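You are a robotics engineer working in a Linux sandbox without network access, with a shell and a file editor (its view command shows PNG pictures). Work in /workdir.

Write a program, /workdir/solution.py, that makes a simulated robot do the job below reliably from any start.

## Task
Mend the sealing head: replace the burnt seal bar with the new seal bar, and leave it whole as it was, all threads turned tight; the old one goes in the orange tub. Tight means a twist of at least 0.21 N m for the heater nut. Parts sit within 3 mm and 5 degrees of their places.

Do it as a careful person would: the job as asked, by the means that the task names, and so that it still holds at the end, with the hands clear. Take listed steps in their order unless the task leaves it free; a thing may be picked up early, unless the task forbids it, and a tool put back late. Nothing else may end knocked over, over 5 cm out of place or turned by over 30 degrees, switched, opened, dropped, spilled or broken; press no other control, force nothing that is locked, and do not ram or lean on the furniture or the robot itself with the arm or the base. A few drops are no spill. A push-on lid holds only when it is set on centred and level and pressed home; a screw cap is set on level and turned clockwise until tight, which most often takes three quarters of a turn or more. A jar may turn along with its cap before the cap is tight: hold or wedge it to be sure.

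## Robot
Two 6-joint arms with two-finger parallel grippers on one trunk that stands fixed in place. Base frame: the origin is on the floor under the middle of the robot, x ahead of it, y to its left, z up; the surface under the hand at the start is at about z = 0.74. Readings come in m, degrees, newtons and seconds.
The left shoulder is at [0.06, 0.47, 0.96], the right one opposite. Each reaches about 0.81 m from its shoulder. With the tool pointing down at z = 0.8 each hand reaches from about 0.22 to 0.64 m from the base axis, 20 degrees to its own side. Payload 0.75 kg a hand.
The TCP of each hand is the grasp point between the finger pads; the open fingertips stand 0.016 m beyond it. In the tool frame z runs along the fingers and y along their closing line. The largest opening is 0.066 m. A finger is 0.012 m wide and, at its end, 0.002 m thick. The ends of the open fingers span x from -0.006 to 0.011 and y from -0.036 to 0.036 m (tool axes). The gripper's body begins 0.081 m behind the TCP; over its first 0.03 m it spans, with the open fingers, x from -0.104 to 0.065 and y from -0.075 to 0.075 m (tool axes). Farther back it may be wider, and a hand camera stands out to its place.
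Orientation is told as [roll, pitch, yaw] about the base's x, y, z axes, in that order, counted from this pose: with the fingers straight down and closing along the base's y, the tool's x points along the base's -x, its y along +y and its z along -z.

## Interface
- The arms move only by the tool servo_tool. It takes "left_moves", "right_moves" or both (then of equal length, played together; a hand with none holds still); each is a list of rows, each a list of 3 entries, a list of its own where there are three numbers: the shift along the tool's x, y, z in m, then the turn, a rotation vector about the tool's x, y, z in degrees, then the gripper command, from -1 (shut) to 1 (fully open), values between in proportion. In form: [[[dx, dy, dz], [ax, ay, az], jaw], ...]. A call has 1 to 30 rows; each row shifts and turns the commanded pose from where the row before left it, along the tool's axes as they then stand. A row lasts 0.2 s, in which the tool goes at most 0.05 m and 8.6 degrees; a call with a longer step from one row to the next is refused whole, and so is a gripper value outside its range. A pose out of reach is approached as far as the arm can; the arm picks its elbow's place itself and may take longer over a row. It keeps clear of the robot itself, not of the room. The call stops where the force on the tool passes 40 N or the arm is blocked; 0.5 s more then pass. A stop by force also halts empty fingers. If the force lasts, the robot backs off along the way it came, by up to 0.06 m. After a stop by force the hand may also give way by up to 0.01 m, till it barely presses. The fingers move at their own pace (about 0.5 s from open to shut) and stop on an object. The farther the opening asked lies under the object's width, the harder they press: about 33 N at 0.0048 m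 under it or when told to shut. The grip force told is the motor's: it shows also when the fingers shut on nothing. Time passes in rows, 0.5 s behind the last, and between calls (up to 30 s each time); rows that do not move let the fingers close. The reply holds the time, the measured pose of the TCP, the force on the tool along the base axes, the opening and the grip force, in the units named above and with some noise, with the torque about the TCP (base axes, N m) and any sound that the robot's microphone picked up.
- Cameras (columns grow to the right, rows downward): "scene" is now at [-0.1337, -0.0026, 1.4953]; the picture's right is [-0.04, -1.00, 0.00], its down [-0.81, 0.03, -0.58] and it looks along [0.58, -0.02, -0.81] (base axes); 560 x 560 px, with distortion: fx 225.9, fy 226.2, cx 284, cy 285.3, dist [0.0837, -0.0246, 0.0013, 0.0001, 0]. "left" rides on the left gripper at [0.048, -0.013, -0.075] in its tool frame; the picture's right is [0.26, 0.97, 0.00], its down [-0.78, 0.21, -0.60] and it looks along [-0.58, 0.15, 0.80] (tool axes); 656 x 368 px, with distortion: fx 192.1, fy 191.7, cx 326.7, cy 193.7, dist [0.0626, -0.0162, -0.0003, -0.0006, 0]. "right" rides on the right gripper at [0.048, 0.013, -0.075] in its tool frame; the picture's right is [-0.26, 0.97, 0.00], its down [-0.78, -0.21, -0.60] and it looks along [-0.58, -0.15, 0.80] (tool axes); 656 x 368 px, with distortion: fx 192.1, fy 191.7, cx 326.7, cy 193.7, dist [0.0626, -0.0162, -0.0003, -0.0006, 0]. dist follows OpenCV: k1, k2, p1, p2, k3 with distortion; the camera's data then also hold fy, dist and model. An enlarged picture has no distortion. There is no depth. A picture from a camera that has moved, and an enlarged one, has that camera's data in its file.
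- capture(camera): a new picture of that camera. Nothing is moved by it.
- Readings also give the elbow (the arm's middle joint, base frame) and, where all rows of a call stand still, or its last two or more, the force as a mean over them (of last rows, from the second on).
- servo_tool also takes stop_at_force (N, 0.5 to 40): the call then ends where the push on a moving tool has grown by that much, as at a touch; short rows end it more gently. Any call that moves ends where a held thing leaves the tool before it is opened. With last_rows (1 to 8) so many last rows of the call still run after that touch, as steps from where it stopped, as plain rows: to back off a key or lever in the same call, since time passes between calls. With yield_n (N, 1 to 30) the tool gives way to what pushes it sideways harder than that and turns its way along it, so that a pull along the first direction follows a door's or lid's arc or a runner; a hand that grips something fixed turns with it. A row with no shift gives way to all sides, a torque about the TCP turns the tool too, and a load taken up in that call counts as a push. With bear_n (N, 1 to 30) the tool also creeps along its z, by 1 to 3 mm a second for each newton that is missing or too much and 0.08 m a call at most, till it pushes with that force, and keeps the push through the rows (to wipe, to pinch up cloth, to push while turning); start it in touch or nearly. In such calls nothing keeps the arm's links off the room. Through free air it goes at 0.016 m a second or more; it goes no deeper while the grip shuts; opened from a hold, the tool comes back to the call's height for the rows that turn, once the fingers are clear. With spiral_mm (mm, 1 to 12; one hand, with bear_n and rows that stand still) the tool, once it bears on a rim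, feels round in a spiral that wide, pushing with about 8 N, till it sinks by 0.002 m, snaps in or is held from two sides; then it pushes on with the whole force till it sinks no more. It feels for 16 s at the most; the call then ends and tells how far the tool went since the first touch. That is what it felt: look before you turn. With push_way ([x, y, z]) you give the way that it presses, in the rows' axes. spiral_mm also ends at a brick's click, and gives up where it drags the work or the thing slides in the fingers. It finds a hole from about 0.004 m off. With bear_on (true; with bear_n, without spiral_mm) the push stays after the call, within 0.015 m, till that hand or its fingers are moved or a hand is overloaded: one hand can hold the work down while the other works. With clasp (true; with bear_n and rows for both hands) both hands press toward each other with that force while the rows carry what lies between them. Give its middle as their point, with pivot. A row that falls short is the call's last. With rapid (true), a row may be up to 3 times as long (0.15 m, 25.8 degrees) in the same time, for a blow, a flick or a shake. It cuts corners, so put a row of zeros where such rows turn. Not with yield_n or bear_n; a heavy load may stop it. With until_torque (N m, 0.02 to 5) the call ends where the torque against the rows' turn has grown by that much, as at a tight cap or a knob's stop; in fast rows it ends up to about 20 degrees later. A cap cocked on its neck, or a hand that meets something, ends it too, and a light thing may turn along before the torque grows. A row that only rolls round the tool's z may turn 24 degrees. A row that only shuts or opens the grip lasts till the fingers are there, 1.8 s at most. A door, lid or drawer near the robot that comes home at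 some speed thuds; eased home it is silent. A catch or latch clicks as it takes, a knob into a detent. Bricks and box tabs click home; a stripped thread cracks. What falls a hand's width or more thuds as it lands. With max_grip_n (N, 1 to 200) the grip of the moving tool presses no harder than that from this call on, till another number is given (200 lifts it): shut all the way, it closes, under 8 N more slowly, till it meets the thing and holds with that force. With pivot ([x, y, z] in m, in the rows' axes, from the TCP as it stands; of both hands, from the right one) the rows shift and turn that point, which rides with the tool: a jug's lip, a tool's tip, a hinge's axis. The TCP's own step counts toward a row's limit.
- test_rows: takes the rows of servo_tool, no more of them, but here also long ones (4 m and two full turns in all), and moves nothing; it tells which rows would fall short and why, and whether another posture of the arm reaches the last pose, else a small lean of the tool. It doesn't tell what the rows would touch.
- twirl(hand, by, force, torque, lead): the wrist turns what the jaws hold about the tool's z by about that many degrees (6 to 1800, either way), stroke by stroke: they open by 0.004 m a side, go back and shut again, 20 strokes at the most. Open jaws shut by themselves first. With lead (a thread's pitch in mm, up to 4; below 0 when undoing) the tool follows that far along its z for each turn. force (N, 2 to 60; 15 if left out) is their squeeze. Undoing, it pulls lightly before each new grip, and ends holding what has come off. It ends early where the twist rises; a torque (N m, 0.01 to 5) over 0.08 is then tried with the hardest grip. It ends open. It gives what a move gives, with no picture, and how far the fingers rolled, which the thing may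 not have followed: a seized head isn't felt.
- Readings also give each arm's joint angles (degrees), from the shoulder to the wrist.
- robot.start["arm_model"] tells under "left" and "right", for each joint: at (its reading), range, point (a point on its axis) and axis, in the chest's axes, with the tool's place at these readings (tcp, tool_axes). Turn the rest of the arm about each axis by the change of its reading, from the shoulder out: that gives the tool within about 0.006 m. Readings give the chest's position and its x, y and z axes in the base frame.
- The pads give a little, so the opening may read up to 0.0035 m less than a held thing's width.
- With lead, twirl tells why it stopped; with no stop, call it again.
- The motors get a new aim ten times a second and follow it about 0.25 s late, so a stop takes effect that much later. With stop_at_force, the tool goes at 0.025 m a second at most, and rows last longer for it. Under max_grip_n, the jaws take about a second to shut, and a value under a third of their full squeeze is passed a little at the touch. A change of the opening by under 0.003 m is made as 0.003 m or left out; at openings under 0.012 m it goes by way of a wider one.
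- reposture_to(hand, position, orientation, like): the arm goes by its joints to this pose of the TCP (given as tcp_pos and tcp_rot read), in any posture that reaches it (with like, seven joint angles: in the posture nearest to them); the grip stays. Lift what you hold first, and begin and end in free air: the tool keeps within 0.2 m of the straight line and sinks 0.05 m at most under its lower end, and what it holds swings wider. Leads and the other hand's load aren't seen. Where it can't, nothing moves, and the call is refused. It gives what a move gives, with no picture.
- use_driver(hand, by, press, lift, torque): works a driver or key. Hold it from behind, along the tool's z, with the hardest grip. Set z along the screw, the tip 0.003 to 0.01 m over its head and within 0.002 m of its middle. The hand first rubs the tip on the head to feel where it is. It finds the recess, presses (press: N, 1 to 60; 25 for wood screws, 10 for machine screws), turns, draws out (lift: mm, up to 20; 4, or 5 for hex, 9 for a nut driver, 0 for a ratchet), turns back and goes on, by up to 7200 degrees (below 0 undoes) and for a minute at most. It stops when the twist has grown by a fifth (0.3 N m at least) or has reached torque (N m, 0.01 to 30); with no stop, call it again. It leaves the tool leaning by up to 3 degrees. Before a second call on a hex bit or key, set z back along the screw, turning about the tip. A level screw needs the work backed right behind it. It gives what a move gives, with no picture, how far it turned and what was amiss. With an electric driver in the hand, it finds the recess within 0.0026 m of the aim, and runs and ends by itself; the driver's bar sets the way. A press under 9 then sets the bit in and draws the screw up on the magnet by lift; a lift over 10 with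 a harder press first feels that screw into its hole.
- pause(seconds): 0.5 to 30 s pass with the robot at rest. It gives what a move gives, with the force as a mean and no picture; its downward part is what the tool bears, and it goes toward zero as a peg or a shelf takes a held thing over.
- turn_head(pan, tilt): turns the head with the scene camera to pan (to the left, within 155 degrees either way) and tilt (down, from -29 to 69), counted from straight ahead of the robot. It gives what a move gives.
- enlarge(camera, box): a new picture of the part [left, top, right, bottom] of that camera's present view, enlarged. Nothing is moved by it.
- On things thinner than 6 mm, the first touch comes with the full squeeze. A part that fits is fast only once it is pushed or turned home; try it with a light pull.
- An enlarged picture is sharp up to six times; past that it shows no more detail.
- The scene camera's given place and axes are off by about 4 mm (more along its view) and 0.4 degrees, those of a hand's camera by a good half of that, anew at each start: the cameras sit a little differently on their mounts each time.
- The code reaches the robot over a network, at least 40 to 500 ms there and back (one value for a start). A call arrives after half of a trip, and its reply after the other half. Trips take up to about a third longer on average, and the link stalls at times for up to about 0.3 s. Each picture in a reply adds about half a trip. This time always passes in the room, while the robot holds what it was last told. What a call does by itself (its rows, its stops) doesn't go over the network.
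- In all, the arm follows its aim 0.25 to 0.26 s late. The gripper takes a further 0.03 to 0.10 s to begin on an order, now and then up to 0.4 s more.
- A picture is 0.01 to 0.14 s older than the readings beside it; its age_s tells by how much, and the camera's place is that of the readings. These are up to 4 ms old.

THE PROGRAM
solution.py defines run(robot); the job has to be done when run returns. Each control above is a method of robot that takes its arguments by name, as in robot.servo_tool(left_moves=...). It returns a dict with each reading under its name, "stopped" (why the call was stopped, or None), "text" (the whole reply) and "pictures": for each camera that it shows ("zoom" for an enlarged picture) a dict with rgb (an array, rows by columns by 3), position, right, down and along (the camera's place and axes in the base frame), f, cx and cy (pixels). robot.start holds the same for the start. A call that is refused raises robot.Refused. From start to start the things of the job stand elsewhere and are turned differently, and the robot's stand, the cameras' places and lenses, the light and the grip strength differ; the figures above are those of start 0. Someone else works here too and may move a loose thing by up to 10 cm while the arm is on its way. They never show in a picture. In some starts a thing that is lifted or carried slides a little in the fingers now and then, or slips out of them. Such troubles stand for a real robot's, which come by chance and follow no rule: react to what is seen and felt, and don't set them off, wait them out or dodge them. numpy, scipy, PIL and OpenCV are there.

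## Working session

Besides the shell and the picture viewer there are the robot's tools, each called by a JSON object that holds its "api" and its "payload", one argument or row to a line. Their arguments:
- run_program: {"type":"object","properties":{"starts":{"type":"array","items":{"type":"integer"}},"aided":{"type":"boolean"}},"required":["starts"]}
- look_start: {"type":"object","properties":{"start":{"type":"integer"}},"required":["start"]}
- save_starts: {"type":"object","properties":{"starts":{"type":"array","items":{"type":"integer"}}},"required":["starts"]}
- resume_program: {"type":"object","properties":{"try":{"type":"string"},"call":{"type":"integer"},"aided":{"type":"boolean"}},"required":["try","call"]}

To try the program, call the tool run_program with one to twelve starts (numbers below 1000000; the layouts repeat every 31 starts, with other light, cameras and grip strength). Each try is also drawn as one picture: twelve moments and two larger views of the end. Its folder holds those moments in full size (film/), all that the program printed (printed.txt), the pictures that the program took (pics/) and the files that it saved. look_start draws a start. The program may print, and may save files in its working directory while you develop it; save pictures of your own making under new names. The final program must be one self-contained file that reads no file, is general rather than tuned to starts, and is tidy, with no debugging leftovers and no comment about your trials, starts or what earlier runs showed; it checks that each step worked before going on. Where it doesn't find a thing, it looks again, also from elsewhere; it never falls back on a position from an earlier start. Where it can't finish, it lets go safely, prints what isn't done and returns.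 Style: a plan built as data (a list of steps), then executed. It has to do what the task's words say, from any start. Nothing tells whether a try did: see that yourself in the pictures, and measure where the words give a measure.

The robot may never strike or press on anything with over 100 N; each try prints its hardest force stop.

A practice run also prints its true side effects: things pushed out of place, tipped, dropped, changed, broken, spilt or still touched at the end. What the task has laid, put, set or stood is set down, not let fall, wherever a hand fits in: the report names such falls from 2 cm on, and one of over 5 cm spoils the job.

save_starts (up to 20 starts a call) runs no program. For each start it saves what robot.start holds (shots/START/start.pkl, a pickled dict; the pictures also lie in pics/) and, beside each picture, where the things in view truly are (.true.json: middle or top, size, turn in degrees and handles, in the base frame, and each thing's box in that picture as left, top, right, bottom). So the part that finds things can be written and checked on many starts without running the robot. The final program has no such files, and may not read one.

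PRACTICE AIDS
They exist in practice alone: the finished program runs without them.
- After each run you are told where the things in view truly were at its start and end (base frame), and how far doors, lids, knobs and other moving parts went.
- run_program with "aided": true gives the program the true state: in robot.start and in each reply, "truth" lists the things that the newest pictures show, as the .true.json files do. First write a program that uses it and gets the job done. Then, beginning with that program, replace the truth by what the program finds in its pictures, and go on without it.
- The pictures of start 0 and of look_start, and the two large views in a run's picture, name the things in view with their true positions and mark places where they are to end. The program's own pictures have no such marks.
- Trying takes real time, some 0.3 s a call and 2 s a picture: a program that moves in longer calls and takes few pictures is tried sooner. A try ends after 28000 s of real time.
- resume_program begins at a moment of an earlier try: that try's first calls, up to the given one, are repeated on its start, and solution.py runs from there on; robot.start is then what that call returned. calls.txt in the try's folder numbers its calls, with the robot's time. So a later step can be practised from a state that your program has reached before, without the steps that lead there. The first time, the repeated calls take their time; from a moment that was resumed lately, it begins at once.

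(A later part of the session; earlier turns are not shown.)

```bash
cd /workdir && cat src/c_sight.py src/d_shapes.py
```

```text
# ---------------------------------------------------------------- outlines in pictures

SMALL_TWISTS = np.array([0, -4, 4]) * DEG


class View:
    """A picture with its camera."""

    def __init__(self, picture):
        self.rgb = np.asarray(picture["rgb"])
        self.size = np.array(self.rgb.shape[1::-1])
        axes = np.array([picture["right"], picture["down"], picture["along"]]).T
        self.pose = pose(picture["position"], turn(rotvec(axes)))
        self.f = np.array([picture["f"], picture.get("fy") or picture["f"]])
        self.centre = np.array([picture["cx"], picture["cy"]])
        self.dist = picture.get("dist")
        self.channels = {}

    def pixels(self, points):
        """Where points given in the camera's frame show."""
        n = points[..., :2] / np.maximum(points[..., 2:], 1e-3)
        if self.dist is not None:
            r = np.minimum((n * n).sum(-1, keepdims=True), 4.5)
            n = n * (1 + r * (self.dist[0] + r * self.dist[1]))
        return n * self.f + self.centre

    def channel(self, name):
        """A measure of colour that drops where a thing of that colour ends; "any" has three that change."""
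        if name not in self.channels:
            r, g, b = cv2.split(cv2.GaussianBlur(self.rgb.astype(np.float32) / 255, (0, 0), 0.8))
            total = r + g + b + 0.2
            self.channels[name] = np.dstack({
                "red": lambda: [3 * (r - g) / total],
                "not red": lambda: [3 * (g - r) / total],
                "yellow": lambda: [4 * (np.minimum(r, g) - b) / total],
                "warm": lambda: [2 * (r - b) / total],
                "not green": lambda: [6 * ((r + b) / 2 - g) / total],
                "dark": lambda: [-0.7 * np.log(total)],
                "any": lambda: [0.7 * np.log(total), 2 * (r - g) / total, 2 * (b - g) / total],
            }[name]())
        return self.channels[name]


def sample(image, uv):
    uv = uv.astype(np.float32)
    return np.atleast_3d(cv2.remap(image, uv[..., 0], uv[..., 1], cv2.INTER_LINEAR, borderMode=cv2.BORDER_REPLICATE))


def size_of(change):
    return change[..., 0] if change.shape[-1] == 1 else norm(change)


class Solid:
    """A convex piece of a thing. Its outline is sought in a colour channel, if it names one."""

    def __init__(self, points, channel=None, weight=1.0, opaque=True, keep=None):
        self.points, self.channel, self.weight, self.keep = np.asarray(points, float), channel, weight, keep
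        self.planes = np.unique(ConvexHull(self.points).equations.round(7), axis=0) if opaque else None

    def hides(self, eye, points):
        normals, distances = self.planes[:, :3], self.planes[:, 3] - 0.0007
        slope = (points - eye) @ normals.T
        with np.errstate(divide="ignore", invalid="ignore"):
            t = -(normals @ eye + distances) / slope
        enter, leave = np.where(slope < 0, t, -np.inf).max(1), np.where(slope > 0, t, np.inf).min(1)
        return (enter < leave) & (enter < 1 - 0.003 / norm(points - eye)) & (leave > 0)


def placed(solids, T, seen=False):
    """The solids at another pose; unless `seen`, they only hide things."""
    return [Solid(apply(T, s.points), s.channel if seen else None, s.weight, s.planes is not None)
            for s in solids if seen or s.planes is not None]


def corners_of(solids):
    return np.vstack([solid.points for solid in solids])


def outline(view, M, solids, spacing):
    """For each solid: the visible points of its outline, their pixels and their outward normals."""
    eye, found = inv(M)[:3, 3], []
    for solid in solids:
        X = apply(M, solid.points)
        if solid.channel is None or X[:, 2].min() < 0.005:
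            continue
        flat = X[:, :2] / X[:, 2:] * view.f
        a = cv2.convexHull(flat.astype(np.float32), returnPoints=False).ravel()
        b = np.roll(a, -1)
        lengths = norm(flat[b] - flat[a])
        run = np.r_[0, np.cumsum(lengths)]
        count = int(np.clip(run[-1] / spacing, 8, 400))
        along = (np.arange(count) + 0.5) / count * run[-1]
        k = np.searchsorted(run, along) - 1
        share = ((along - run[k]) / lengths[k])[:, None]
        points = solid.points[a[k]] * (1 - share) + solid.points[b[k]] * share
        normals = (flat[b[k]] - flat[a[k]])[:, ::-1] * [1, -1] / lengths[k, None]
        uv = view.pixels(apply(M, points))
        visible = ((uv > 4) & (uv < view.size - 5)).all(1)
        if solid.keep:
            visible &= solid.keep(points)
        for other in solids:
            if other is not solid and other.planes is not None and visible.any():
                visible[visible] = ~other.hides(eye, points[visible])
        if visible.any():
            found.append((solid, points[visible], uv[visible], normals[visible]))
    return found


def edges(image, uv, normals, reach):
    """The offset and the strength of the best drop along each normal."""
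    step, half = (0.5, 3) if reach < 8 else (1.0, 2)
    s = np.arange(-reach - 3, reach + 3.01, step)
    line, tangents = uv[:, None] + s[:, None] * normals[:, None], normals[:, None, ::-1] * [-1, 1]
    profile = sum(sample(image, line + side * tangents) for side in (-1.5, 0, 1.5)) / 3
    drop, s = size_of(profile[:, :-2 * half] - profile[:, 2 * half:]), s[half:-half]
    i = np.clip((drop * np.exp(-0.5 * (s / reach) ** 2)).argmax(1), 1, len(s) - 2)
    a, b, c = (drop[np.arange(len(drop)), i + k] for k in (-1, 0, 1))
    peak = np.clip(0.5 * (a - c) / np.minimum(a - 2 * b + c, -1e-6), -1, 1)
    return s[i] + peak * step, np.where((b >= a) & (b >= c), b, 0)


def fit(view, T, solids, slack, reaches=(12, 6, 3, 3), start=None):
    """The pose near T at which the solids' outlines lie on edges, and the share that does.

    `slack` is how far the pose may be off, along and about the thing's own axes.
    """
    M, prior = inv(view.pose) @ T, np.diag(1 / np.square(slack))
    x = np.zeros(6) if start is None else np.r_[(inv(T) @ start)[:3, 3], rotvec(inv(T) @ start)]
    for reach in reaches:
        found = outline(view, M @ pose(x[:3], turn(x[3:])), solids, 5.0)
        if not found:
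            return T, 0.0
        points, uv, normals = (np.vstack([f[k] for f in found]) for k in (1, 2, 3))
        offset, strength = np.hstack([edges(view.channel(s.channel), u, n, reach) for s, _, u, n in found])
        worth = np.concatenate([np.full(len(u), s.weight) for s, _, u, _ in found])
        trust, targets = worth * np.clip((strength - 0.06) / 0.12, 0, 1), uv + offset[:, None] * normals

        def misses(x):
            return ((view.pixels(apply(M @ pose(x[:3], turn(x[3:])), points)) - targets) * normals).sum(1)

        for k in range(4):
            miss = misses(x)
            J = np.array([misses(x + 1e-6 * e) - miss for e in np.eye(6)]).T / 1e-6
            scale = max(0.7, reach / (2 + 1.5 * k))
            w = trust / (1 + (miss / scale) ** 2) ** 2 / (3 * scale) ** 2
            x = x - np.linalg.solve(J.T @ (J * w[:, None]) + prior, J.T @ (w * miss) + prior @ x)
    return T @ pose(x[:3], turn(x[3:])), float(trust[np.abs(misses(x)) < 1.5].sum() / max(worth.sum(), 15))


def guesses(view, T, solids, spread, twists, count=4):
    """The best poses among those that show the thing shifted in the picture and turned on its foot."""
    reach = spread * view.f[0]
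    step = max(1.5, reach / 22)
    shifts = np.stack(np.meshgrid(*[np.arange(-reach, reach + 0.01, step)] * 2), -1)
    slopes, peaks = {}, []
    for twist in twists:
        M = inv(view.pose) @ T @ level(0, 0, 0, twist)
        score = np.zeros(shifts.shape[:2], np.float32)
        for solid, _, uv, normals in outline(view, M, solids, 8.0):
            if solid.channel not in slopes:
                soft = cv2.GaussianBlur(view.channel(solid.channel), (0, 0), step)
                slopes[solid.channel] = [cv2.Sobel(soft, -1, 1 - k, k, scale=-step / 3.2) for k in (0, 1)]
            places = uv[:, None] + shifts.reshape(-1, 2)
            drop = sum(sample(slopes[solid.channel][k], places) * normals[:, k, None, None] for k in (0, 1))
            score += solid.weight * (np.clip(size_of(drop), -0.1, 0.3) - 0.1).sum(0).reshape(score.shape)
        tops = np.argwhere(score >= cv2.dilate(score, np.ones((5, 5))))
        peaks += [(score[i, j], shifts[i, j], M) for i, j in tops]
    peaks.sort(key=lambda peak: -peak[0])
    return [view.pose @ pose(np.r_[shift / view.f * M[2, 3], 0]) @ M for _, shift, M in peaks[:count]]


def search(view, T, solids, slack, spread, twists=(0,)):
    """The best fit within `spread`, as an angle seen from the camera, of the pose T."""
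    results = [fit(view, T, solids, slack, start=start) for start in [T] + guesses(view, T, solids, spread, twists)]
    return max(results, key=lambda result: result[1])


# ---------------------------------------------------------------- shapes
# Each thing's frame lies in the middle of its underside, with x along it and z up.

def box(half_x, ys, zs, chamfer=0.0):
    lo, hi = np.array([-half_x, ys[0], zs[0]]), np.array([half_x, ys[1], zs[1] + 1e-5])
    signs = np.array([[a, b, c] for a in (-1, 1) for b in (-1, 1) for c in (-1, 1)])
    return np.vstack([(lo + hi) / 2 + signs * ((hi - lo) / 2 - chamfer * (1 - axis))
                      for axis in np.eye(3)[:3 if chamfer else 1]])


def ring(x, y, radius, zs, n=16):
    a = np.arange(n) * 2 * np.pi / n
    return np.vstack([np.c_[x + radius * np.cos(a), y + radius * np.sin(a), np.full(n, z)] for z in zs])


def mark(points, channel, weight=1.0):
    return Solid(points, channel, weight, opaque=False)


def fingers(width):
    """The fingers in the tool's frame, as things that hide others."""
    rows = [(0.016, -0.0021, 0.0077, 0.0, 0.002), (-0.02, -0.0155, 0.0143, 0.0036, 0.019),
            (-0.06, -0.03, 0.025, 0.0036, 0.035)]
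    points = np.array([[x, y + width / 2, z] for z, *xy in rows for x in xy[:2] for y in xy[2:]])
    return [Solid(points * [1, side, 1]) for side in (-1, 1)]


def fingertips(width):
    return [Solid(s.points[:8], "dark", opaque=False, keep=lambda p: p[:, 2] > -0.016) for s in fingers(width)]


def screws(xs, y, z, radius, channel):
    return [mark(ring(x, y, radius, [z], 12), channel) for x in xs]


def bar(channel):
    return [Solid(box(0.03, (-0.012, 0.012), (0, 0.0198), 0.0006), channel),
            mark(box(0.0297, (-0.0117, 0.0117), (0.02, 0.02)), "any"),
            *screws((-0.018, 0.018), 0, 0.0203, 0.0022, "any")]


STUD_X, STUD_TOP = 0.0541, 0.076
CARRIER = [
    mark(box(0.086, (-0.0485, 0.0485), (0.0197, 0.0197)), "not green", 0.15),
    mark(box(0.04, (-0.0411, -0.0315), (0.0221, 0.0221)), "yellow"),
    Solid(box(0.021, (0.034, 0.046), (0.022, 0.031))),
    *screws((-0.014, 0, 0.014), 0.0398, 0.0311, 0.0023, "yellow"),
    *[Solid(ring(x, 0, 0.0038, [0.022, 0.0755], 8)) for x in (-STUD_X, STUD_X)],
    *screws((-STUD_X, STUD_X), 0, STUD_TOP, 0.003, "any"),
]
POCKET = [Solid(box(half_x, ys, (0.022, 0.0288), 0.001) + [side * x, 0, 0], "red", 0.6)
          for side in (-1, 1) for x, half_x, ys in [(0.02315, 0.00785, (0.0131, 0.0172)),
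                                                    (0.02315, 0.00785, (-0.0172, -0.0131)),
                                                    (0.03375, 0.00275, (-0.0172, 0.0172))]]
BLOCK = [
    Solid(box(0.07, (-0.0147, 0.0147), (-0.0007, 0.0184)), "red"),
    Solid(box(0.0305, (-0.0114, 0.0114), (0.018, 0.0265), 0.002), "not red", 0.5),
    *screws((-0.02, 0.02), 0, 0.0269, 0.0026, "yellow"),
    *screws((-STUD_X, STUD_X), 0, 0.0184, 0.0048, "not red"),
]
NUT = [Solid(ring(0, 0, 0.0143, [0, 0.0175])), mark(ring(0, 0, 0.0141, [0.018], 32), "any"),
       mark(ring(0, 0, 0.0043, [0.018]), "any", 1.5)]
TUB = [mark(np.vstack([ring(x, y, 0.01, [0.001, 0.035]) for x in (-0.065, 0.065) for y in (-0.045, 0.045)]), "warm")]


def gold(light, red, blue):
    return (blue < -0.08) & (red > -0.06) & (red < -0.7 * blue)


def orange(light, red, blue):
    return (red > 0.1) & (blue < -0.4 * red) & (red > -0.6 * blue) & (light > 0.1)


def scarlet(light, red, blue):
    return (red > 0.35) & (blue > -0.4 * red)


def brown(light, red, blue):
    return (light < 0.1) & (red > 0.03) & (blue < 0)


def steel(light, red, blue):
    return (light > 0.2) & (np.hypot(red, blue) < 0.15)


def painted(light, red, blue):
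    return scarlet(light, red, blue) | gold(light, red, blue) & (blue < -0.3)


@dataclass(eq=False)
class Thing:
    """Something on the table, and what is known of it."""
    name: str
    solids: list
    colour: object                # tells its colour in the map
    length: float                 # half its length
    patch: float                  # half the width of its coloured patch
    repeats: int                  # how often its shape repeats in a full turn
    rating: float = 0.5           # the least rating at which it counts as found
    alone: bool = True            # small, so that free ground shows around it
    width: float = 0.0            # between the fingers
    grip: float = 0.0             # height of the grasp point over its underside
    seat: tuple = (0, 0, 0)       # its place in the head
    entry: float = 0.0            # the height over its seat at which it first meets the head
    thread: float = 0.0           # the last part of that height, which it is screwed down
    rise: float = 0.0             # how far it now stands over its seat
    fitted: bool = False          # in the head, as against lying at `pose`
    pose: np.ndarray = None

    def twists(self):
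        return np.arange(0, 360 / self.repeats, 10) * DEG


def make_things():
    nut = dict(solids=NUT, colour=steel, length=0.0145, patch=0.008, repeats=36, rating=0.9,
               width=0.0284, grip=0.022, entry=0.016, thread=0.007, fitted=True)
    seal = dict(length=0.03, patch=0.008, repeats=2, width=0.0234, grip=0.024, seat=(0, 0, 0.022), entry=0.007)
    return {thing.name: thing for thing in (
        Thing("head", CARRIER, painted, 0.085, 0.012, 1, alone=False),
        Thing("tub", TUB, orange, 0.075, 0.03, 2, alone=False),
        Thing("heater block", BLOCK, scarlet, 0.07, 0.008, 2, width=0.0294, grip=0.021, seat=(0, 0, 0.042),
              entry=0.034, fitted=True),
        Thing("burnt bar", bar("dark"), brown, fitted=True, **seal),
        Thing("new bar", bar("yellow"), gold, **seal),
        Thing("left nut", seat=(-STUD_X, 0, 0.06), **nut),
        Thing("right nut", seat=(STUD_X, 0, 0.06), **nut))}
```

```bash
cd /workdir && cat src/e_survey.py src/f_job.py
```

```text
# ---------------------------------------------------------------- the table from above

def disc(cells):
    return cv2.getStructuringElement(cv2.MORPH_ELLIPSE, (cells, cells))


class Survey:
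    """A map of the table, made of three enlarged pictures of the scene camera."""
    CELL, FAR, LEFT = 0.002, 0.74, 0.56
    STRIPS = np.array([-0.36, 0.0, 0.36])

    def __init__(self, views):
        self.views = views
        y, x = np.meshgrid(np.arange(self.LEFT, -self.LEFT, -self.CELL), np.arange(self.FAR, 0.16, -self.CELL))
        self.points = np.dstack([x, y, np.full_like(x, TABLE)])
        colour = np.choose(np.abs(y[..., None] - self.STRIPS).argmin(-1)[..., None], [
            sample(view.channel("any"), view.pixels(apply(inv(view.pose), self.points))) for view in views])
        self.colour = colour = cv2.GaussianBlur(colour, (0, 0), 1.0)
        tint = -colour[..., 1:].mean(-1)
        usual = np.median(tint[tint > 0.06])
        green = (tint > 0.3 * usual) & (colour[..., 1] < -0.1 * usual)
        self.green = cv2.morphologyEx(green.astype(np.uint8), cv2.MORPH_OPEN, disc(5))
        self.top = cv2.fillConvexPoly(np.zeros_like(self.green), cv2.convexHull(cv2.findNonZero(self.green)), 1)
        slope = norm(np.dstack(np.gradient(colour * [0.5, 1, 1], axis=(0, 1))))
        even = cv2.morphologyEx(((slope < 0.012) & (self.green < self.top)).astype(np.uint8), cv2.MORPH_OPEN, disc(5))
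        _, labels, stats, _ = cv2.connectedComponentsWithStats(even)
        board = even & (stats[labels, cv2.CC_STAT_AREA] > 0.03 / self.CELL ** 2)
        self.ground = self.green | board
        self.room = self.distances(self.ground)

    def distances(self, mask):
        return cv2.distanceTransform(np.pad(mask, 1), cv2.DIST_L2, 5)[1:-1, 1:-1] * self.CELL

    def cells(self, points):
        return ([self.LEFT, self.FAR] - np.asarray(points)[..., 1::-1]) / self.CELL

    def read(self, layer, points):
        return sample(layer, self.cells(points))[..., 0]

    def view_of(self, T):
        return self.views[np.abs(T[1, 3] - self.STRIPS).argmin()]

    def along_rays(self, points, z):
        """The points at height z that the scene camera sees in the same place."""
        eye = self.views[0].pose[:3, 3]
        return eye + (points - eye) * (z - eye[2]) / (points[..., 2:] - eye[2])

    def blurred(self, mask, width):
        return cv2.GaussianBlur(mask.astype(np.float32), (0, 0), width / self.CELL)

    def cover(self, points):
        """The cells that a thing with these corners hides, with a margin."""
        hull = cv2.convexHull(self.cells(self.along_rays(points, TABLE)).astype(np.int32))
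        return cv2.dilate(cv2.fillConvexPoly(np.zeros_like(self.top), hull, 1), disc(13)) > 0

    def find(self, thing, solids, skipped):
        """The pose of a thing, or None: its outline is tried on the patches of its colour."""
        patches = self.blurred(thing.colour(*cv2.split(self.colour)) & (self.ground < self.top) & ~skipped, thing.patch)
        if thing.alone:
            patches[self.blurred(self.ground, 0.03) < 0.3] = 0
        places = self.along_rays(self.points, TABLE + corners_of(solids)[:, 2].max() / 2)
        slack, best, rating = [0.01, 0.01, 0.001, 0.01, 0.01, 0.3], None, thing.rating
        for _ in range(6):
            peak = np.unravel_index(patches.argmax(), patches.shape)
            if patches[peak] < 0.12:
                break
            T = level(*places[peak][:2], TABLE)
            view = self.view_of(T)
            rough = guesses(view, T, solids, 0.015 + 0.6 * thing.length, thing.twists())[0]
            x, y, _ = self.along_rays(rough[:3, 3], TABLE)
            T, score = search(view, level(x, y, TABLE, yaw_of(rough)), solids, slack, 0.012, SMALL_TWISTS)
            if score + patches[peak] / 2 > rating:
                best, rating = level(*T[:2, 3], TABLE, yaw_of(T)), score + patches[peak] / 2
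            patches[norm(places - places[peak]) < 0.02 + thing.length] = 0
        self.rating = rating
        return best

    def clearance(self, corners):
        """How far each cell is from all that stands on the green, but for the thing with these corners."""
        return self.distances(self.green | (1 - self.top) | self.cover(corners))


# ---------------------------------------------------------------- looking

WORKPLACE = np.array([0.36, 0.0])
WIDE, NARROW = 0.17, 0.05


def grip_on(T, height, yaw=0.0):
    return T @ level(0, 0, height, yaw) @ pose(R=DOWN)


class Job:
    """The robot and what it knows of the table."""

    def __init__(self, robot):
        self.robot, self.reading = robot, robot.start
        self.arms = {side: Arm(self, side) for side in ("left", "right")}
        self.lens = View(robot.start["pictures"]["scene"])
        self.things = make_things()
        self.head, self.tub = self.things["head"], self.things["tub"]
        self.chart, self.clutter, self.home = None, False, None

    def call(self, name, **arguments):
        reply = getattr(self.robot, name)(**arguments)
        if "left_tcp_pos" in reply:
            self.reading = reply
        return reply

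    def enlarge(self, camera, lens, points, margin):
        uv = lens.pixels(apply(inv(lens.pose), points))
        lo = np.clip(uv.min(0) - margin, 0, lens.size - 30)
        hi = np.clip(uv.max(0) + margin, lo + 30, lens.size)
        reply = self.call("enlarge", camera=camera, box=[int(k) for k in (*lo, *hi)])
        return View(reply["pictures"]["zoom"])

    def solids(self, thing):
        """A thing's shape; for the head, with the parts that are in it now."""
        if thing is not self.head:
            return thing.solids
        block = self.things["heater block"]
        parts = [solid for part in self.things.values() if part.fitted
                 for solid in placed(part.solids, raised(pose(part.seat), part.rise), seen=part is block)]
        return CARRIER + parts + ([] if block.fitted else POCKET)

    def corners(self, thing):
        return apply(thing.pose, corners_of(self.solids(thing)))

    def seat(self, part):
        return self.head.pose @ pose(part.seat)

    def nearest_arm(self, *poses):
        return min(self.arms.values(), key=lambda arm: max(norm(T[:2, 3] - arm.chain.shoulder[:2]) for T in poses))

    def stand_back(self, arm):
        """Take the hand to its own side, out of the scene camera's view and the other arm's way."""
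        rest = grip_on(level(0.28, 0.44 * np.sign(arm.chain.shoulder[1]), TABLE), 0.21)
        T = arm.pose()
        if norm(T[:2, 3] - rest[:2, 3]) > 0.04 or T[2, 3] < rest[2, 3] - 0.04:
            if T[2, 3] < TABLE + 0.12:
                arm.move(backed(T, TABLE + 0.13 - T[2, 3]), 0.015)
            arm.move(rest, 0.045)

    def make_way_for(self, arm):
        for other in self.arms.values():
            if other is not arm:
                self.stand_back(other)

    def survey(self):
        """Map the table, unless nothing has been moved since the last map."""
        if self.chart:
            return
        for arm in self.arms.values():
            self.stand_back(arm)
        self.chart = Survey([self.enlarge("scene", self.lens, box(0.29, (y - 0.2, y + 0.2), (TABLE, TABLE + 0.05))
                                          + [0.46, 0, 0], 4) for y in Survey.STRIPS])
        self.locate(self.head)
        self.locate(self.tub)

    def covered(self, things):
        return np.any([self.chart.cover(self.corners(thing)) for thing in things] + [self.chart.top < 0], 0)

    def locate(self, thing):
        """Find a thing in the map. What a hand has measured stays, unless the thing has moved."""
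        others = [other for other in self.things.values()
                  if thing.alone and other is not thing and other.pose is not None]
        T = self.chart.find(thing, self.solids(thing), self.covered(others) | self.clutter)
        if T is None and thing.pose is None:
            raise Trouble(f"the {thing.name} is not to be seen")
        if thing.pose is None:
            thing.pose = T
        elif T is not None:
            twist = wrap((yaw_of(T) - yaw_of(thing.pose)) * thing.repeats) / thing.repeats
            if norm(T[:2, 3] - thing.pose[:2, 3]) > 0.025 or abs(twist) > 12 * DEG:
                thing.pose = level(*T[:3, 3], yaw_of(thing.pose) + twist)

    def look(self, arm, T, solids, slack, spread, twists=(0,)):
        """Measure a thing with a hand camera: its pose and the share of its outline that shows there."""
        view = arm.view(apply(T, corners_of([s for s in solids if s.channel])), 8 + 190 * spread)
        hand = fingers(arm.width()) + (placed(arm.load.solids, arm.held) if arm.load else [])
        return search(view, T, solids + placed(hand, inv(T) @ arm.pose()), slack, spread, twists)

    def look_at(self, arm, thing, spread):
        """Measure a thing that lies loose."""
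        wide = spread > NARROW
        slack = [0.02, 0.02, 0.01, 6 * DEG, 6 * DEG, 15 * DEG] if wide else [0.005] * 3 + [6 * DEG] * 3
        twists = np.array([0, -10, 10] if wide and thing.repeats < 3 else [0]) * DEG
        T, score = self.look(arm, thing.pose, thing.solids, slack, spread, twists)
        if score < 0.35:
            raise Trouble(f"the {thing.name} is not where it was")
        middle = apply(T, [0, 0, 0.01])
        thing.pose = level(*middle[:2], middle[2] - 0.01, yaw_of(T))

    def look_at_head(self, arm, spread):
        """Measure the head. As it stands level on the table, it also shows the errors of the arm's readings."""
        tight, old = arm.sighted, self.head.pose
        slack = [0.02, 0.02, 0.006 if tight else 0.015] + [(2 if tight else 6) * DEG] * 2 + [10 * DEG]
        T, score = self.look(arm, old, self.solids(self.head), slack, spread, SMALL_TWISTS)
        if score < 0.4:
            raise Trouble("the head is not where it was")
        seen, q, before = inv(arm.pose()) @ T, arm.joints(), arm.offsets
        give = np.array([0.05, 0.05, 0.5] if tight else [0.008, 0.008, 0.03])

        def head(x):
            return level(*(old[:2, 3] + x[6:8]), TABLE, yaw_of(old) + x[8])

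        def misses(x):
            return np.r_[gap(arm.chain.fk(q + x[:6]) @ seen, head(x)) / ([3e-4] * 3 + [0.004] * 3),
                         (x[:6] - before) / ((0.5 if tight else 2.5) * DEG), x[6:] / give]

        x = least_squares(misses, np.r_[before, 0, 0, 0]).x
        arm.offsets, arm.sighted, self.head.pose = x[:6], True, head(x)

    def look_at_seat(self, arm, part):
        """Measure how a part sits in the head: its pose against its seat."""
        self.look_at_head(arm, WIDE)
        seat, spread = raised(self.seat(part), part.rise), 0.08
        slack = [0.001, 0.001, 0.006, DEG, DEG, DEG] if part.thread else [0.003, 0.003, 0.002] + [3 * DEG] * 3
        T, score = self.look(arm, seat, part.solids, slack, spread)
        if score < 0.35:
            raise Trouble(f"the {part.name} does not show in its place")
        return inv(self.seat(part)) @ T

    def look_at_load(self, arm):
        """Measure how the held part sits between the fingers."""
        tool, solids = arm.pose(), placed(arm.load.solids, arm.held, seen=True)
        view = arm.view(apply(tool, corners_of(solids)), 22)
        solids += fingers(arm.width())
        slack = [0.006, 0.002, 0.006, 0.4 * DEG, (2 if arm.load.thread else 8) * DEG, 0.4 * DEG]
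        T, score = search(view, tool, solids, slack, 0.08)
        for pitch in np.array([10, -10, 20, -20]) * DEG:
            if score < 0.6:
                T, score = max((T, score), search(view, tool @ pose(R=turn([0, pitch, 0])), solids, slack, 0.08),
                               key=lambda result: result[1])
        if score < 0.35:
            raise Trouble(f"the {arm.load.name} does not show in the hand")
        arm.held = inv(tool) @ T @ arm.held
```

```bash
cd /workdir && cat src/g_moves.py src/h_plan.py; cat dev/hook.py dev/mk.py dev/pl.py dev/tt.py
```

```text
# ---------------------------------------------------------------- handling

LONGEST = 0.583          # the arm's span, shoulder to wrist, at which it still works well
CARRYING = 0.095         # a part's underside at this height clears the head
CLEARANCE = 0.0096       # of the open fingers around a part, both sides together
STROKE, PITCH = 165 * DEG, 0.00125
TIGHT = 0.33             # N m


def grasp_for(arm, poses, height, yaws=(0, np.pi)):
    """The tool's pose on a thing that is to be held at all these poses: upright, or leaning to reach."""
    def cost(option):
        yaw, pitch, roll = option
        G = grip_on(np.eye(4), height, yaw) @ pose(R=turn([roll, pitch, 0]))
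        short = max(arm.chain.span(T @ G) for T in poses) - LONGEST
        return 40 * max(0, short) + abs(pitch) + 3 * abs(roll) + 0.3 * abs(np.sin(yaw)), G

    def handiness(option):
        return option[0] + 0.05 * sum(arm.chain.posture(T @ option[1])[5] ** 2 for T in poses)

    leans = [(pitch * DEG, roll * DEG) for pitch in range(-36, 37, 3) for roll in (0, -8, 8)]
    return min((min((cost((yaw, *lean)) for lean in leans), key=lambda option: option[0]) for yaw in yaws),
               key=handiness)[1]


def close_in(arm, target, look, distances=(0.085, 0.03)):
    """Go to the pose that `target` gives, looking from each of two distances on the way."""
    for distance, spread in zip(distances, (WIDE, NARROW)):
        arm.move(backed(target(), distance))
        look(spread)
    arm.move(target(), 0.01)
    arm.settle(target(), 0.001)


def close_in_on_seat(job, arm, part, G):
    job.make_way_for(arm)
    arm.opening = part.width + CLEARANCE
    close_in(arm, lambda: raised(job.seat(part), part.rise) @ G, lambda spread: job.look_at_head(arm, spread),
             (0.15 - part.seat[2] - part.grip, max(0.03, 0.1 - part.seat[2] - part.grip)))


def check_width(arm, width, name):
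    if abs(arm.width() - width) > 0.003:
        raise Trouble(f"the {name} is not between the fingers")


def lift(job, arm, part, G, T):
    """Take up the part that lies at T, held by the grasp G, and see how it sits in the hand."""
    slip = (inv(arm.pose()) @ T @ G)[:3, 3] * [1, 0, 1]
    across = G[:3, :3].T @ np.round(G[:3, 1])
    arm.load, arm.held = part, pose(slip, turn(np.cross(across, [0, 1, 0]))) @ inv(G)
    part.fitted, part.pose = False, None
    beside_head = norm(T[:2, 3] - job.head.pose[:2, 3]) < 0.3
    top = backed(arm.pose(), (TABLE + (CARRYING if beside_head else 0.04) - T[2, 3]) / abs(G[2, 2]))
    arm.move(top, 0.005)
    if top[2, 3] - arm.pose()[2, 3] > 0.005:
        arm.move(top, 0.005)
    job.look_at_load(arm)


def pick_from_table(job, arm, part, destination=None):
    yaws = np.arange(0, 360, 15 if part.thread else 90 if part.length < 0.032 else 180) * DEG
    G = grasp_for(arm, [part.pose] + ([] if destination is None else [destination]), part.grip, yaws)
    width = 2 * part.length if abs(G[0, 1]) > 0.7 and not part.thread else part.width
    job.make_way_for(arm)
    arm.opening = min(0.066, width + 0.02)
    close_in(arm, lambda: part.pose @ G, lambda spread: job.look_at(arm, part, spread))
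    arm.grip(0)
    check_width(arm, width, part.name)
    lift(job, arm, part, G, part.pose)


def pick_from_head(job, arm, part):
    G = grasp_for(arm, [job.seat(part)], part.grip)
    close_in_on_seat(job, arm, part, G)
    arm.grip(0)
    check_width(arm, part.width, part.name)
    lift(job, arm, part, G, raised(job.seat(part), part.rise))


def handiest(arm, T):
    """Among the turns of T that look alike for the held part, the one that twists the wrist least."""
    poses = [T @ level(0, 0, 0, yaw) for yaw in np.arange(arm.load.repeats) * 2 * np.pi / arm.load.repeats]
    return min(poses, key=lambda T: abs(arm.chain.posture(T @ inv(arm.held))[5]) + 20 * max(
        0, arm.chain.span(T @ inv(arm.held)) - LONGEST))


def free_spot(job, arm, part):
    """A pose on open ground, well within the arm's reach and near the workplace."""
    chart, options = job.chart, []
    points = chart.points[::3, ::3]
    reach, distance = norm(points[..., :2] - arm.chain.shoulder[:2]), norm(points[..., :2] - WORKPLACE)
    excess = np.maximum(0, [reach - 0.46, 0.3 - reach, points[..., 0] - 0.47, 0.2 - distance]).sum(0)
    for yaw in np.arange(0, 180, 30) * DEG:
        end = part.length * np.array([np.cos(yaw), np.sin(yaw), 0])
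        room = np.min([chart.read(chart.room, points + k * end) for k in (-1, 0, 1)], 0)
        cost = distance + 4 * excess + 12 * np.maximum(0, 0.05 - room)
        x, y, _ = points[np.unravel_index(cost.argmin(), cost.shape)]
        on_board = not chart.green[tuple(chart.cells([x, y]).round().astype(int)[::-1])]
        T = handiest(arm, level(x, y, TABLE + 0.008 * on_board, yaw))
        options.append((cost.min() + 0.01 * abs(arm.chain.posture(T @ inv(arm.held))[5]), T))
    return min(options, key=lambda option: option[0])[1]


def carry_over(arm, T):
    """Bring the held part over T without lowering it."""
    width, height = arm.width(), (arm.pose() @ arm.held)[2, 3]
    arm.move(at_height(T, max(height, T[2, 3] + 0.03)) @ inv(arm.held), 0.025)
    check_width(arm, width, arm.load.name)


def release(arm):
    arm.relax()
    arm.grip(min(0.066, arm.width() + CLEARANCE))
    arm.load = None


def set_down(job, arm, T):
    part, job.chart = arm.load, None
    carry_over(arm, T)
    arm.move(raised(T, -0.004) @ inv(arm.held), 0.012, free=False)
    T = arm.pose() @ arm.held
    release(arm)
    part.pose = level(*T[:3, 3], yaw_of(T))
    arm.move(backed(arm.pose(), 0.035), 0.01)


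def insert(job, arm):
    """Lower the held part into its place in the head and let it go."""
    part = arm.load
    seat = job.seat(part) if part.name == "heater block" else handiest(arm, job.seat(part))
    twist = inv(job.seat(part)) @ seat

    def tool(height):
        return raised(job.seat(part) @ twist, height) @ inv(arm.held)

    def height():
        return (arm.pose() @ arm.held)[2, 3] - job.seat(part)[2, 3]

    carry_over(arm, seat)
    job.look_at_head(arm, WIDE)
    arm.move(tool(part.entry + 0.007), 0.01)
    job.look_at_load(arm)
    job.look_at_head(arm, NARROW)
    arm.settle(tool(part.entry + 0.005), 0.0005)
    arm.move(tool(part.entry - 0.011), 0.003, free=False)
    if height() > part.entry - 0.004:
        raise Trouble(f"the {part.name} does not go in")
    if part.entry - part.thread > 0.01:
        arm.move(tool(part.thread - 0.003), 0.004, free=False)
    if height() > part.thread + 0.003:
        raise Trouble(f"the {part.name} does not go home")
    release(arm)
    part.fitted, part.rise, job.chart = True, part.thread, None
    arm.move(backed(arm.pose(), 0.03), 0.008)


def wind_back(arm, nut, to, z):
    """With open fingers, turn the wrist back for the next stroke and put the hand's height right."""
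    arm.relax()
    arm.roll(to, nut.width + CLEARANCE, until_torque=0.3)
    if abs(z - arm.pose()[2, 3]) > 0.0015:
        arm.move(at_height(arm.pose(), z), 0.005)
    arm.relax()


def spin(job, arm, nut, way, strokes):
    """Turn a nut by whole strokes of the wrist, up for way 1 and down for -1; tell whether it met a stop."""
    def height():
        return nut.grip + 0.0025 - 0.35 * nut.rise

    close_in_on_seat(job, arm, nut, grasp_for(arm, [job.seat(nut)], height()))
    for _ in range(strokes):
        wind_back(arm, nut, -way * STROKE, job.seat(nut)[2, 3] + nut.rise + height())
        lead = way * PITCH * STROKE / np.pi
        free = arm.roll(way * STROKE, 0, -lead, **({"until_torque": 0.15} if way < 0 else {}))
        check_width(arm, nut.width, nut.name)
        if not free:
            return True
        nut.rise = np.clip(nut.rise + lead, 0, nut.thread)
    return False


def measure_rise(job, arm, nut):
    """Let go of a nut and see how high it stands on its stud."""
    release(arm)
    arm.move(backed(arm.pose(), 0.025), 0.008)
    arm.move(job.seat(nut) @ grasp_for(arm, [job.seat(nut)], 0.055))
    nut.rise = job.look_at_seat(arm, nut)[2, 3]


def drag_head(job, goal):
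    """Slide the head over the table by its heater block, bearing part of its weight."""
    block = job.things["heater block"]
    arm = job.nearest_arm(job.head.pose, goal)
    G = grasp_for(arm, [job.seat(block), goal @ pose(block.seat)], block.grip + 0.002)
    close_in_on_seat(job, arm, block, G)
    job.home, job.chart = job.head.pose if job.home is None else job.home, None
    arm.grip(0)
    check_width(arm, block.width, block.name)
    held = inv(arm.pose()) @ job.head.pose
    arm.follow([raised(arm.command, 0.014), raised(arm.command, 0.028)])
    for _ in range(6):
        rest = goal[:2, 3] - job.head.pose[:2, 3]
        if norm(rest) < 0.006:
            break
        steps = np.linspace(0, 1, int(norm(rest) / 0.008) + 2)[1:]
        arm.follow([pose(np.r_[share * rest, 0]) @ arm.command for share in steps])
        T = arm.pose() @ held
        job.head.pose = level(*T[:2, 3], TABLE, yaw_of(T))
    release(arm)
    arm.move(backed(arm.pose(), 0.05), 0.01)
    job.look_at_head(arm, WIDE)


# ---------------------------------------------------------------- steps

def measure_cameras(job):
    """The fingertips in each hand camera's picture show how that camera sits on its mount."""
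    for arm in job.arms.values():
        job.stand_back(arm)
        tips = fingertips(arm.width())
        view = arm.view(apply(arm.pose(), np.vstack([solid.points[:4] for solid in tips])), 45)
        T, score = fit(view, arm.pose(), tips, [0.004] * 6, (30, 20, 12, 6, 3, 3))
        if score < 0.4:
            raise Trouble(f"the {arm.side} fingertips do not show")
        arm.mount_shift = inv(T) @ arm.pose() @ arm.mount_shift


def clear_workplace(job, bar):
    job.survey()
    job.locate(bar)
    if job.clutter is False:
        job.clutter = (job.chart.ground == 0) & ~job.covered([job.head, job.tub, bar])
    if norm(bar.pose[:2, 3] - WORKPLACE) < 0.16:
        arm = job.nearest_arm(bar.pose)
        pick_from_table(job, arm, bar)
        set_down(job, arm, free_spot(job, arm, bar))


def worst_reach(job, T):
    """The longest way from a shoulder to the head's middle or to the nut on its side."""
    points = apply(T, [[-STUD_X, 0, 0], [0, 0, 0], [STUD_X, 0, 0]])[:, :2]
    ways = np.array([norm(points - arm.chain.shoulder[:2]) for arm in job.arms.values()])
    return max(ways[:, 1].max(), ways.min(0).max())


def draw_near(job):
    job.survey()
    start, chart = job.head.pose, job.chart
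    if worst_reach(job, start) < 0.565:
        return
    clearance, inland = chart.clearance(job.corners(job.head)), chart.distances(chart.top)
    foot = apply(start, [[x, y, 0] for x in np.linspace(-0.085, 0.085, 9) for y in (-0.048, 0.048)])

    def cost(T):
        shift = T[:3, 3] - start[:3, 3]
        room = chart.read(clearance, foot + np.linspace(0.2, 1, 9)[:, None, None] * shift).min()
        edge = chart.read(inland, T[None, None, :3, 3]).min()
        return 0.1 * norm(shift) + np.maximum(0, [worst_reach(job, T) - 0.552, 0.015 - room, 0.07 - edge]) @ [1, 3, 0.7]

    drag_head(job, min((level(*(WORKPLACE + [dx, dy]), TABLE, yaw_of(start)) for dx in np.arange(-0.06, 0.05, 0.005)
                        for dy in np.arange(-0.04, 0.041, 0.005)), key=cost))
    if worst_reach(job, job.head.pose) > 0.578:
        raise Trouble("the head is not yet within reach")


def undo(job, nut):
    job.survey()
    arm = job.nearest_arm(job.seat(nut))
    spin(job, arm, nut, 1, int((nut.thread - nut.rise) / (PITCH * STROKE / np.pi)) + 2)
    measure_rise(job, arm, nut)
    if nut.rise < nut.thread - 0.0012:
        raise Trouble(f"the {nut.name} is still on its thread")


def take_off(job, part):
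    job.survey()
    arm = job.nearest_arm(job.seat(part))
    if part.name == "heater block":
        arm = job.arms["right"]
    pick_from_head(job, arm, part)
    set_down(job, arm, free_spot(job, arm, part))
    job.look_at(arm, part, NARROW)


def scrap(job, part):
    job.survey()
    arm = job.nearest_arm(job.tub.pose)
    pick_from_head(job, arm, part)
    carry_over(arm, handiest(arm, job.tub.pose))
    job.look_at(arm, job.tub, WIDE)
    set_down(job, arm, handiest(arm, at_height(job.tub.pose, TABLE + 0.003)))
    job.look_at(arm, part, NARROW)


def put_on(job, part):
    job.survey()
    job.locate(part)
    arm = job.nearest_arm(part.pose)
    for _ in range(3):
        pick_from_table(job, arm, part, job.seat(part) if part.name == "heater block" else None)
        if tilt_of(arm.held) < 5 * DEG and abs(arm.held[0, 3]) < 0.005 and abs(arm.width() - part.width) < 0.003:
            break
        set_down(job, arm, free_spot(job, arm, part))
    insert(job, arm)
    job.look_at_seat(arm, part)


def tighten(job, nut):
    arm = job.nearest_arm(job.seat(nut))
    spin(job, arm, nut, -1, 10)
    measure_rise(job, arm, nut)


def push_back(job):
    job.survey()
    if job.home is not None:
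        drag_head(job, job.home)
    job.survey()


PLAN = [
    ("measure the hand cameras", measure_cameras),
    ("clear the workplace", clear_workplace, "new bar"),
    ("draw the head between the arms", draw_near),
    ("undo the left nut", undo, "left nut"),
    ("take off the left nut", take_off, "left nut"),
    ("undo the right nut", undo, "right nut"),
    ("take off the right nut", take_off, "right nut"),
    ("lift off the heater block", take_off, "heater block"),
    ("put the burnt bar in the tub", scrap, "burnt bar"),
    ("lay in the new bar", put_on, "new bar"),
    ("set the heater block back", put_on, "heater block"),
    ("set the right nut on its stud", put_on, "right nut"),
    ("tighten the right nut", tighten, "right nut"),
    ("set the left nut on its stud", put_on, "left nut"),
    ("tighten the left nut", tighten, "left nut"),
    ("push the head back to its place", push_back),
]


def run(robot):
    job = Job(robot)
    for words, action, *names in PLAN:
        print(words)
        action(job, *(job.things[name] for name in names))
"""dev harness: builds the solution from src/, logs calls, replays, draws fits"""
import time,glob,os,sys,pickle,json,numpy as np,cv2
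np.set_printoptions(precision=2,suppress=True,linewidth=200)
def build(): return ''.join(open(f).read() for f in sorted(glob.glob('/workdir/src/[a-z]_*.py')))
class Tap:
    def __init__(s,robot,run=None,n=0):
        s.robot=robot;s.Refused=getattr(robot,'Refused',Exception);s.log=[];s.old=[];s.truth={};s.t0=time.time();s.cap=900
        if run:
            d=glob.glob(f'/workdir/runs/{run}*')[0];s.start,L=pickle.load(open(d+'/log.pkl','rb'));s.old=L[:n]
            s.out=sys.stdout
            if robot is not None: sys.stdout=open(os.devnull,'w')
        else: s.start=robot.start
        s.note(s.start)
    def note(s,r):
        seen={}
        for t in r.get('truth',[]):
            if 'centre' in t: seen.setdefault(t['name'],[]).append(t)
        s.truth.update(seen)
    def live(s): return len(s.log)>=len(s.old)
    def __getattr__(s,name):
        def f(**kw):
            i=len(s.log)
            if i>s.cap or time.time()-s.t0>1800: raise SystemExit('harness limit')
            if i<len(s.old):
                e=s.old[i]
                if i==len(s.old)-1 or e[0]!=name: sys.stdout=s.out
                assert e[0]==name,(i,e[0],name);r=e[2]
                if isinstance(r,str): s.log.append(e);raise s.Refused(r)
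            else:
                try: r=getattr(s.robot,name)(**kw)
                except s.Refused as x: s.log.append((name,kw,str(x)));print('REFUSED',name,x);raise
                if r.get('stopped'): print('  stop',i+1,r['stopped'])
            s.log.append((name,kw,r));s.note(r);return r
        return f
    def save(s): pickle.dump((s.start,s.log),open('log.pkl','wb'))
def draw(g,view,T,solids,k=1.5):
    im=cv2.resize(view.rgb,None,fx=k,fy=k,interpolation=cv2.INTER_CUBIC)
    for s,P,uv,n in g['outline'](view,g['inv'](view.pose)@T,solids,6.):
        d,st=g['edges'](view.channel(s.channel),uv,n,3)
        for u,a,b in zip(uv,d,st):
            cv2.circle(im,(int((u[0]+.5)*k*16-8),int((u[1]+.5)*k*16-8)),18,(0,0,255) if b>.07 and abs(a)<1.5 else (255,0,255),-1,cv2.LINE_AA,4)
    return im
def watch(g,tap,pics=True):
    old=g['search']
    def search(view,T,solids,*a,**k):
        R,sc=old(view,T,solids,*a,**k);d=g['inv'](T)@R
        print('  fit',len(tap.log),'%.2f'%sc,d[:3,3]*1000,np.degrees(g['rotvec'](d)))
        if pics and tap.live(): cv2.imwrite('v%03d.jpg'%len(tap.log),draw(g,view,R,solids)[...,::-1])
        return R,sc
    g['search']=search
def show(tap,arm,tag='',T=None,g=None):
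    r=arm.job.reading;h=arm.side
    e='' if T is None else 'err %s'%(g['gap'](arm.pose(),T)*np.r_[[1000]*3,[57.3]*3])
    print(tag,len(tap.log),'p',arm.pose()[:3,3]*1000,e,'q6',r[h+'_joint angles'][6],'F',r[h+'_contact_force'],'Tz',r[h+'_wrist_torque'][2],'w',r[h+'_grip_width'],r[h+'_grasp_force'])
def tr(tap,*names):
    print('   true',[(n[:10],t['centre'],t['yaw'],t['tilt']) for n in names for t in tap.truth.get(n,[])])

NAMES={'head':'head carrier','tub':'orange tub','heater block':'heater block','burnt bar':'burnt seal bar','new bar':'new seal bar','left nut':'heater nut','right nut':'heater nut'}
def instrument(g,tap,pics=True):
    """verbose dev prints around the solution's own functions"""
    Job,Arm=g['Job'],g['Arm'];inv=g['inv'];K=np.r_[[1000]*3,[57.3]*3];st={}
    old=g['search']
    def search(view,T,solids,*a,**k):
        R,sc=old(view,T,solids,*a,**k)
        if sc>=st.get('sc',-1) or st.get('view') is not view: st.update(view=view,R=R,sc=sc,solids=solids,T=T)
        return R,sc
    g['search']=search
    def wrap(cls,name,after):
        f=getattr(cls,name)
        def w(self,*a,**k):
            try: return f(self,*a,**k)
            finally: after(self,*a,**k)
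        setattr(cls,name,w)
    def fitline(tag):
        d=inv(st['T'])@st['R'];print('  %d %s %.2f'%(len(tap.log),tag,st['sc']),(d[:3,3]*1000).round(1),np.degrees(g['rotvec'](d)).round(1))
        if pics and tap.live(): cv2.imwrite('v%03d.jpg'%len(tap.log),draw(g,st['view'],st['R'],st['solids'],1.2)[...,::-1])
    wrap(Job,'look_at',lambda j,a,t,s:fitline('see '+t.name))
    wrap(Job,'look_at_head',lambda j,a,s:fitline('see head'))
    wrap(Job,'look_at_seat',lambda j,a,t:fitline('seat '+t.name+' rise %.1f'%(t.rise*1000)))
    def ld(j,a): fitline('load');print('      held',(a.held[:3,3]*1000).round(1),'tilt %.1f'%(g['tilt_of'](a.held)*57.3))
    wrap(Job,'look_at_load',ld)
    wrap(Job,'locate',lambda j,t:t.alone and print('  %d locate'%len(tap.log),t.name,'%.2f'%j.chart.rating,None if t.pose is None else (t.pose[:3,3]*1000).round()))
    def mv(tag):
        def f(a,T,*r,**k):
            print('  %d %s %s'%(len(tap.log),a.side[0],tag+('!' if k.get('free') is False else '')),(a.pose()[:3,3]*1000).round(),'e',(g['gap'](a.pose(),T)*K).round(1),'F',a.get('contact_force').round(),'w',a.width())
        return f
    wrap(Arm,'move',mv('mv'));wrap(Arm,'settle',mv('st'))
    wrap(Arm,'roll',lambda a,to,op,*r,**k:op==0 and print('  %d %s roll'%(len(tap.log),a.side[0]),(a.pose()[:3,3]*1000).round(1),'q6 %.0f'%(a.joints()[5]*57.3),'F',a.get('contact_force').round(),'Tz',a.get('wrist_torque')[2],'w',a.width(),a.job.reading.get('sound','')))
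def main(g,robot,run=None,n=0,cap=900,pics=True):
    tap=Tap(robot,run,n);tap.cap=cap;instrument(g,tap,pics)
    try: g['run0'](tap)
    finally: tap.save()
import sys
a=sys.argv[1:]
open('/workdir/solution.py','w').write('''import sys;sys.path.insert(0,'/workdir/dev')
from hook import *
exec(build())
run0=run
def run(robot): main(globals(),robot%s)
'''%(",%r,%s"%(a[0],a[1]) if a else ''))
import sys,pickle,glob
d=glob.glob(f'/workdir/runs/{sys.argv[1]}*')[0];st,L=pickle.load(open(d+'/log.pkl','rb'))
for i in range(int(sys.argv[2])-1,min(len(L),int(sys.argv[3]))):
    n,kw,r=L[i]
    h='left' if 'left_moves' in kw or kw.get('hand')=='left' else 'right'
    if isinstance(r,str) or 'left_tcp_pos' not in r: print(i+1,n,kw);continue
    m=kw.get(h+'_moves',[[0,0,0]])
    print(i+1,h[0],len(m),'jaw%.2f'%m[-1][2],r['time_s'],r[h+'_tcp_pos'],r[h+'_tcp_rot'],r[h+'_joint angles'][6],r[h+'_contact_force'],r[h+'_wrist_torque'][2],r[h+'_grip_width'],(r['stopped'] or '')[:60],r.get('sound',''))
import pickle,glob,sys
st,L=pickle.load(open(glob.glob(f'/workdir/runs/{sys.argv[1]}*')[0]+'/log.pkl','rb'))
last={}
for i in range(int(sys.argv[2])-1,min(len(L),int(sys.argv[3]))):
    r=L[i][2]
    if isinstance(r,str): continue
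    for n in sys.argv[4:]:
        t=[(t['centre'],t['yaw'],t['tilt']) for t in r.get('truth',[]) if n in t['name'] and 'centre' in t]
        if t and t!=last.get(n): print(i+1,n,t);last[n]=t
```

View /workdir/runs/020_start0/v075.jpg

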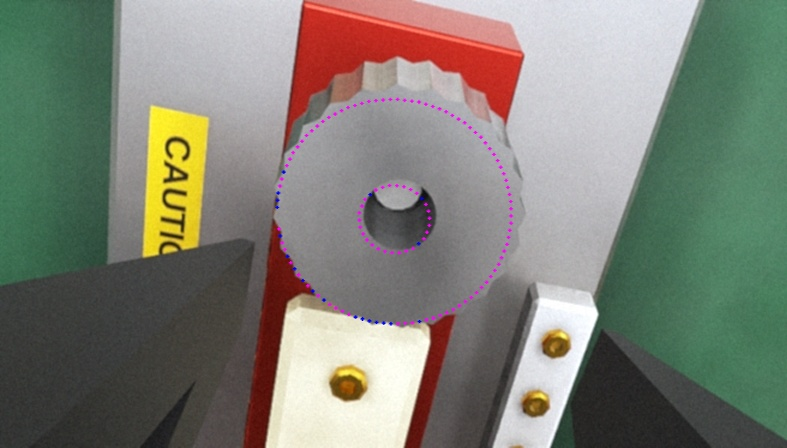

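```bash
cd /workdir && tail -32 runs/020_start0/printed.txt; tail -8 runs/020_start0/calls.txt; head -5 runs/020_start0/calls.txt; python3 dev/tt.py 020 60 80 nut carrier; cat dev/dry.py; ls runs
```

```text
  48 l roll [386.3  44.8 830.1] q6 164 F [-2.  2. -4.] Tz 0.0 w 0.0281 
  51 l mv [388.  44. 830.] e [ 0.3  0.2  2.  -0.1 -0.1 -0.3] F [ 2. -1.  2.] w 0.0383
  53 l roll [386.4  44.1 830.7] q6 164 F [-3.  5. -1.] Tz -0.05 w 0.0284 
  56 l mv [389.  43. 830.] e [ 0.7 -0.7  2.  -0.2 -0.2 -0.7] F [ 1. -1.  3.] w 0.0383
  58 l roll [389.5  40.8 832.1] q6 164 F [ 1. -1. -6.] Tz -0.01 w 0.0274 
  61 l mv [388.  42. 828.] e [-0.7  1.3 -1.4  0.4  0.3 -0.5] F [-7.  8.  0.] w 0.0383
  63 l roll [388.5  44.2 828.4] q6 164 F [-4.  9. -7.] Tz -0.09 w 0.0281 
  66 l mv [389.  43. 831.] e [ 0.1 -0.4  1.9 -0.1  0.  -0.5] F [ 1. -2.  2.] w 0.0383
  68 l roll [389.6  42.  833.5] q6 165 F [-0.  1. -1.] Tz -0.03 w 0.0281 
  71 l mv [390.  41. 861.] e [ 0.4 -0.2  1.2  0.2  0.2 -0.1] F [ 0. -1. -4.] w 0.038
  73 l mv [385.  38. 859.] e [ 0.2 -0.9  3.8 -0.3 -0.3  0. ] F [ 5. -7. -2.] w 0.038
  74 see head 0.73 [-3.7 -2.8  0.3] [0.1 0.4 1.9]
  75 seat left nut rise 7.0 0.16 [-0.   0.8 -0.5] [-0.2 -0.  -0. ]
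Traceback (most recent call last):
  File "solution.py", line 5, in run
    def run(robot): main(globals(),robot)
                    ~~~~^^^^^^^^^^^^^^^^^
  File "/workdir/dev/hook.py", line 91, in main
    try: g['run0'](tap)
         ~~~~~~~~~^^^^^
  File "<string>", line 1201, in run
  File "<string>", line 1126, in undo
  File "<string>", line 1043, in measure_rise
  File "/workdir/dev/hook.py", line 71, in w
    try: return f(self,*a,**k)
                ~^^^^^^^^^^^^^
  File "<string>", line 836, in look_at_seat
<run_path>.Trouble: the left nut does not show in its place
68 151.7 s servo_tool
69 152.9 s servo_tool
70 154.4 s servo_tool
71 156.3 s servo_tool
72 163.3 s servo_tool
73 164.6 s servo_tool
74 165.0 s enlarge
75 165.9 s enlarge
1 2.2 s servo_tool
2 2.8 s enlarge
3 5.7 s servo_tool
4 6.1 s enlarge
5 6.8 s enlarge
60 nut [([0.381, 0.044, 0.815], -100.0, 0), ([0.31, -0.038, 0.809], -131.0, 0)]
60 carrier [([0.346, 0.003, 0.778], -131.0, 0)]
63 nut [([0.381, 0.044, 0.816], -133.0, 0), ([0.31, -0.038, 0.809], -131.0, 0)]
68 nut [([0.382, 0.043, 0.818], -163.0, 2), ([0.311, -0.038, 0.809], -131.0, 0)]
69 nut [([0.382, 0.043, 0.819], -163.0, 2), ([0.311, -0.038, 0.809], -131.0, 0)]
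70 nut [([0.382, 0.043, 0.816], -164.0, 0), ([0.311, -0.038, 0.809], -131.0, 0)]
"""offline: replay a log through solution.py up to the first live call"""
import sys;sys.path.insert(0,'/workdir/dev')
from hook import *
exec(build())
s=pickle.load(open('/workdir/shots/0/start.pkl','rb'))
class R: start=s
job=Job(R)
for a in job.arms.values():
    print(a.joints()/DEG,gap(a.chain.fk(a.chain.angles(a.get('joint angles'))),a.read()),a.chain.posture(grip_on(level(.35,0,0),.82,.5))/DEG)
003_start0
004_start0
005_start0
006_start0
007_start0
008_start0
009_start0
010_start0
011_start0
012_start0
013_start0
014_start0
015_start0
016_start0
017_start1
017_start10
017_start11
017_start12
017_start2
017_start3
017_start4
017_start5
017_start6
017_start7
017_start8
017_start9
018_start17
018_start25
018_start27
018_start28
018_start29
018_start30
019_start0
020_start0
```

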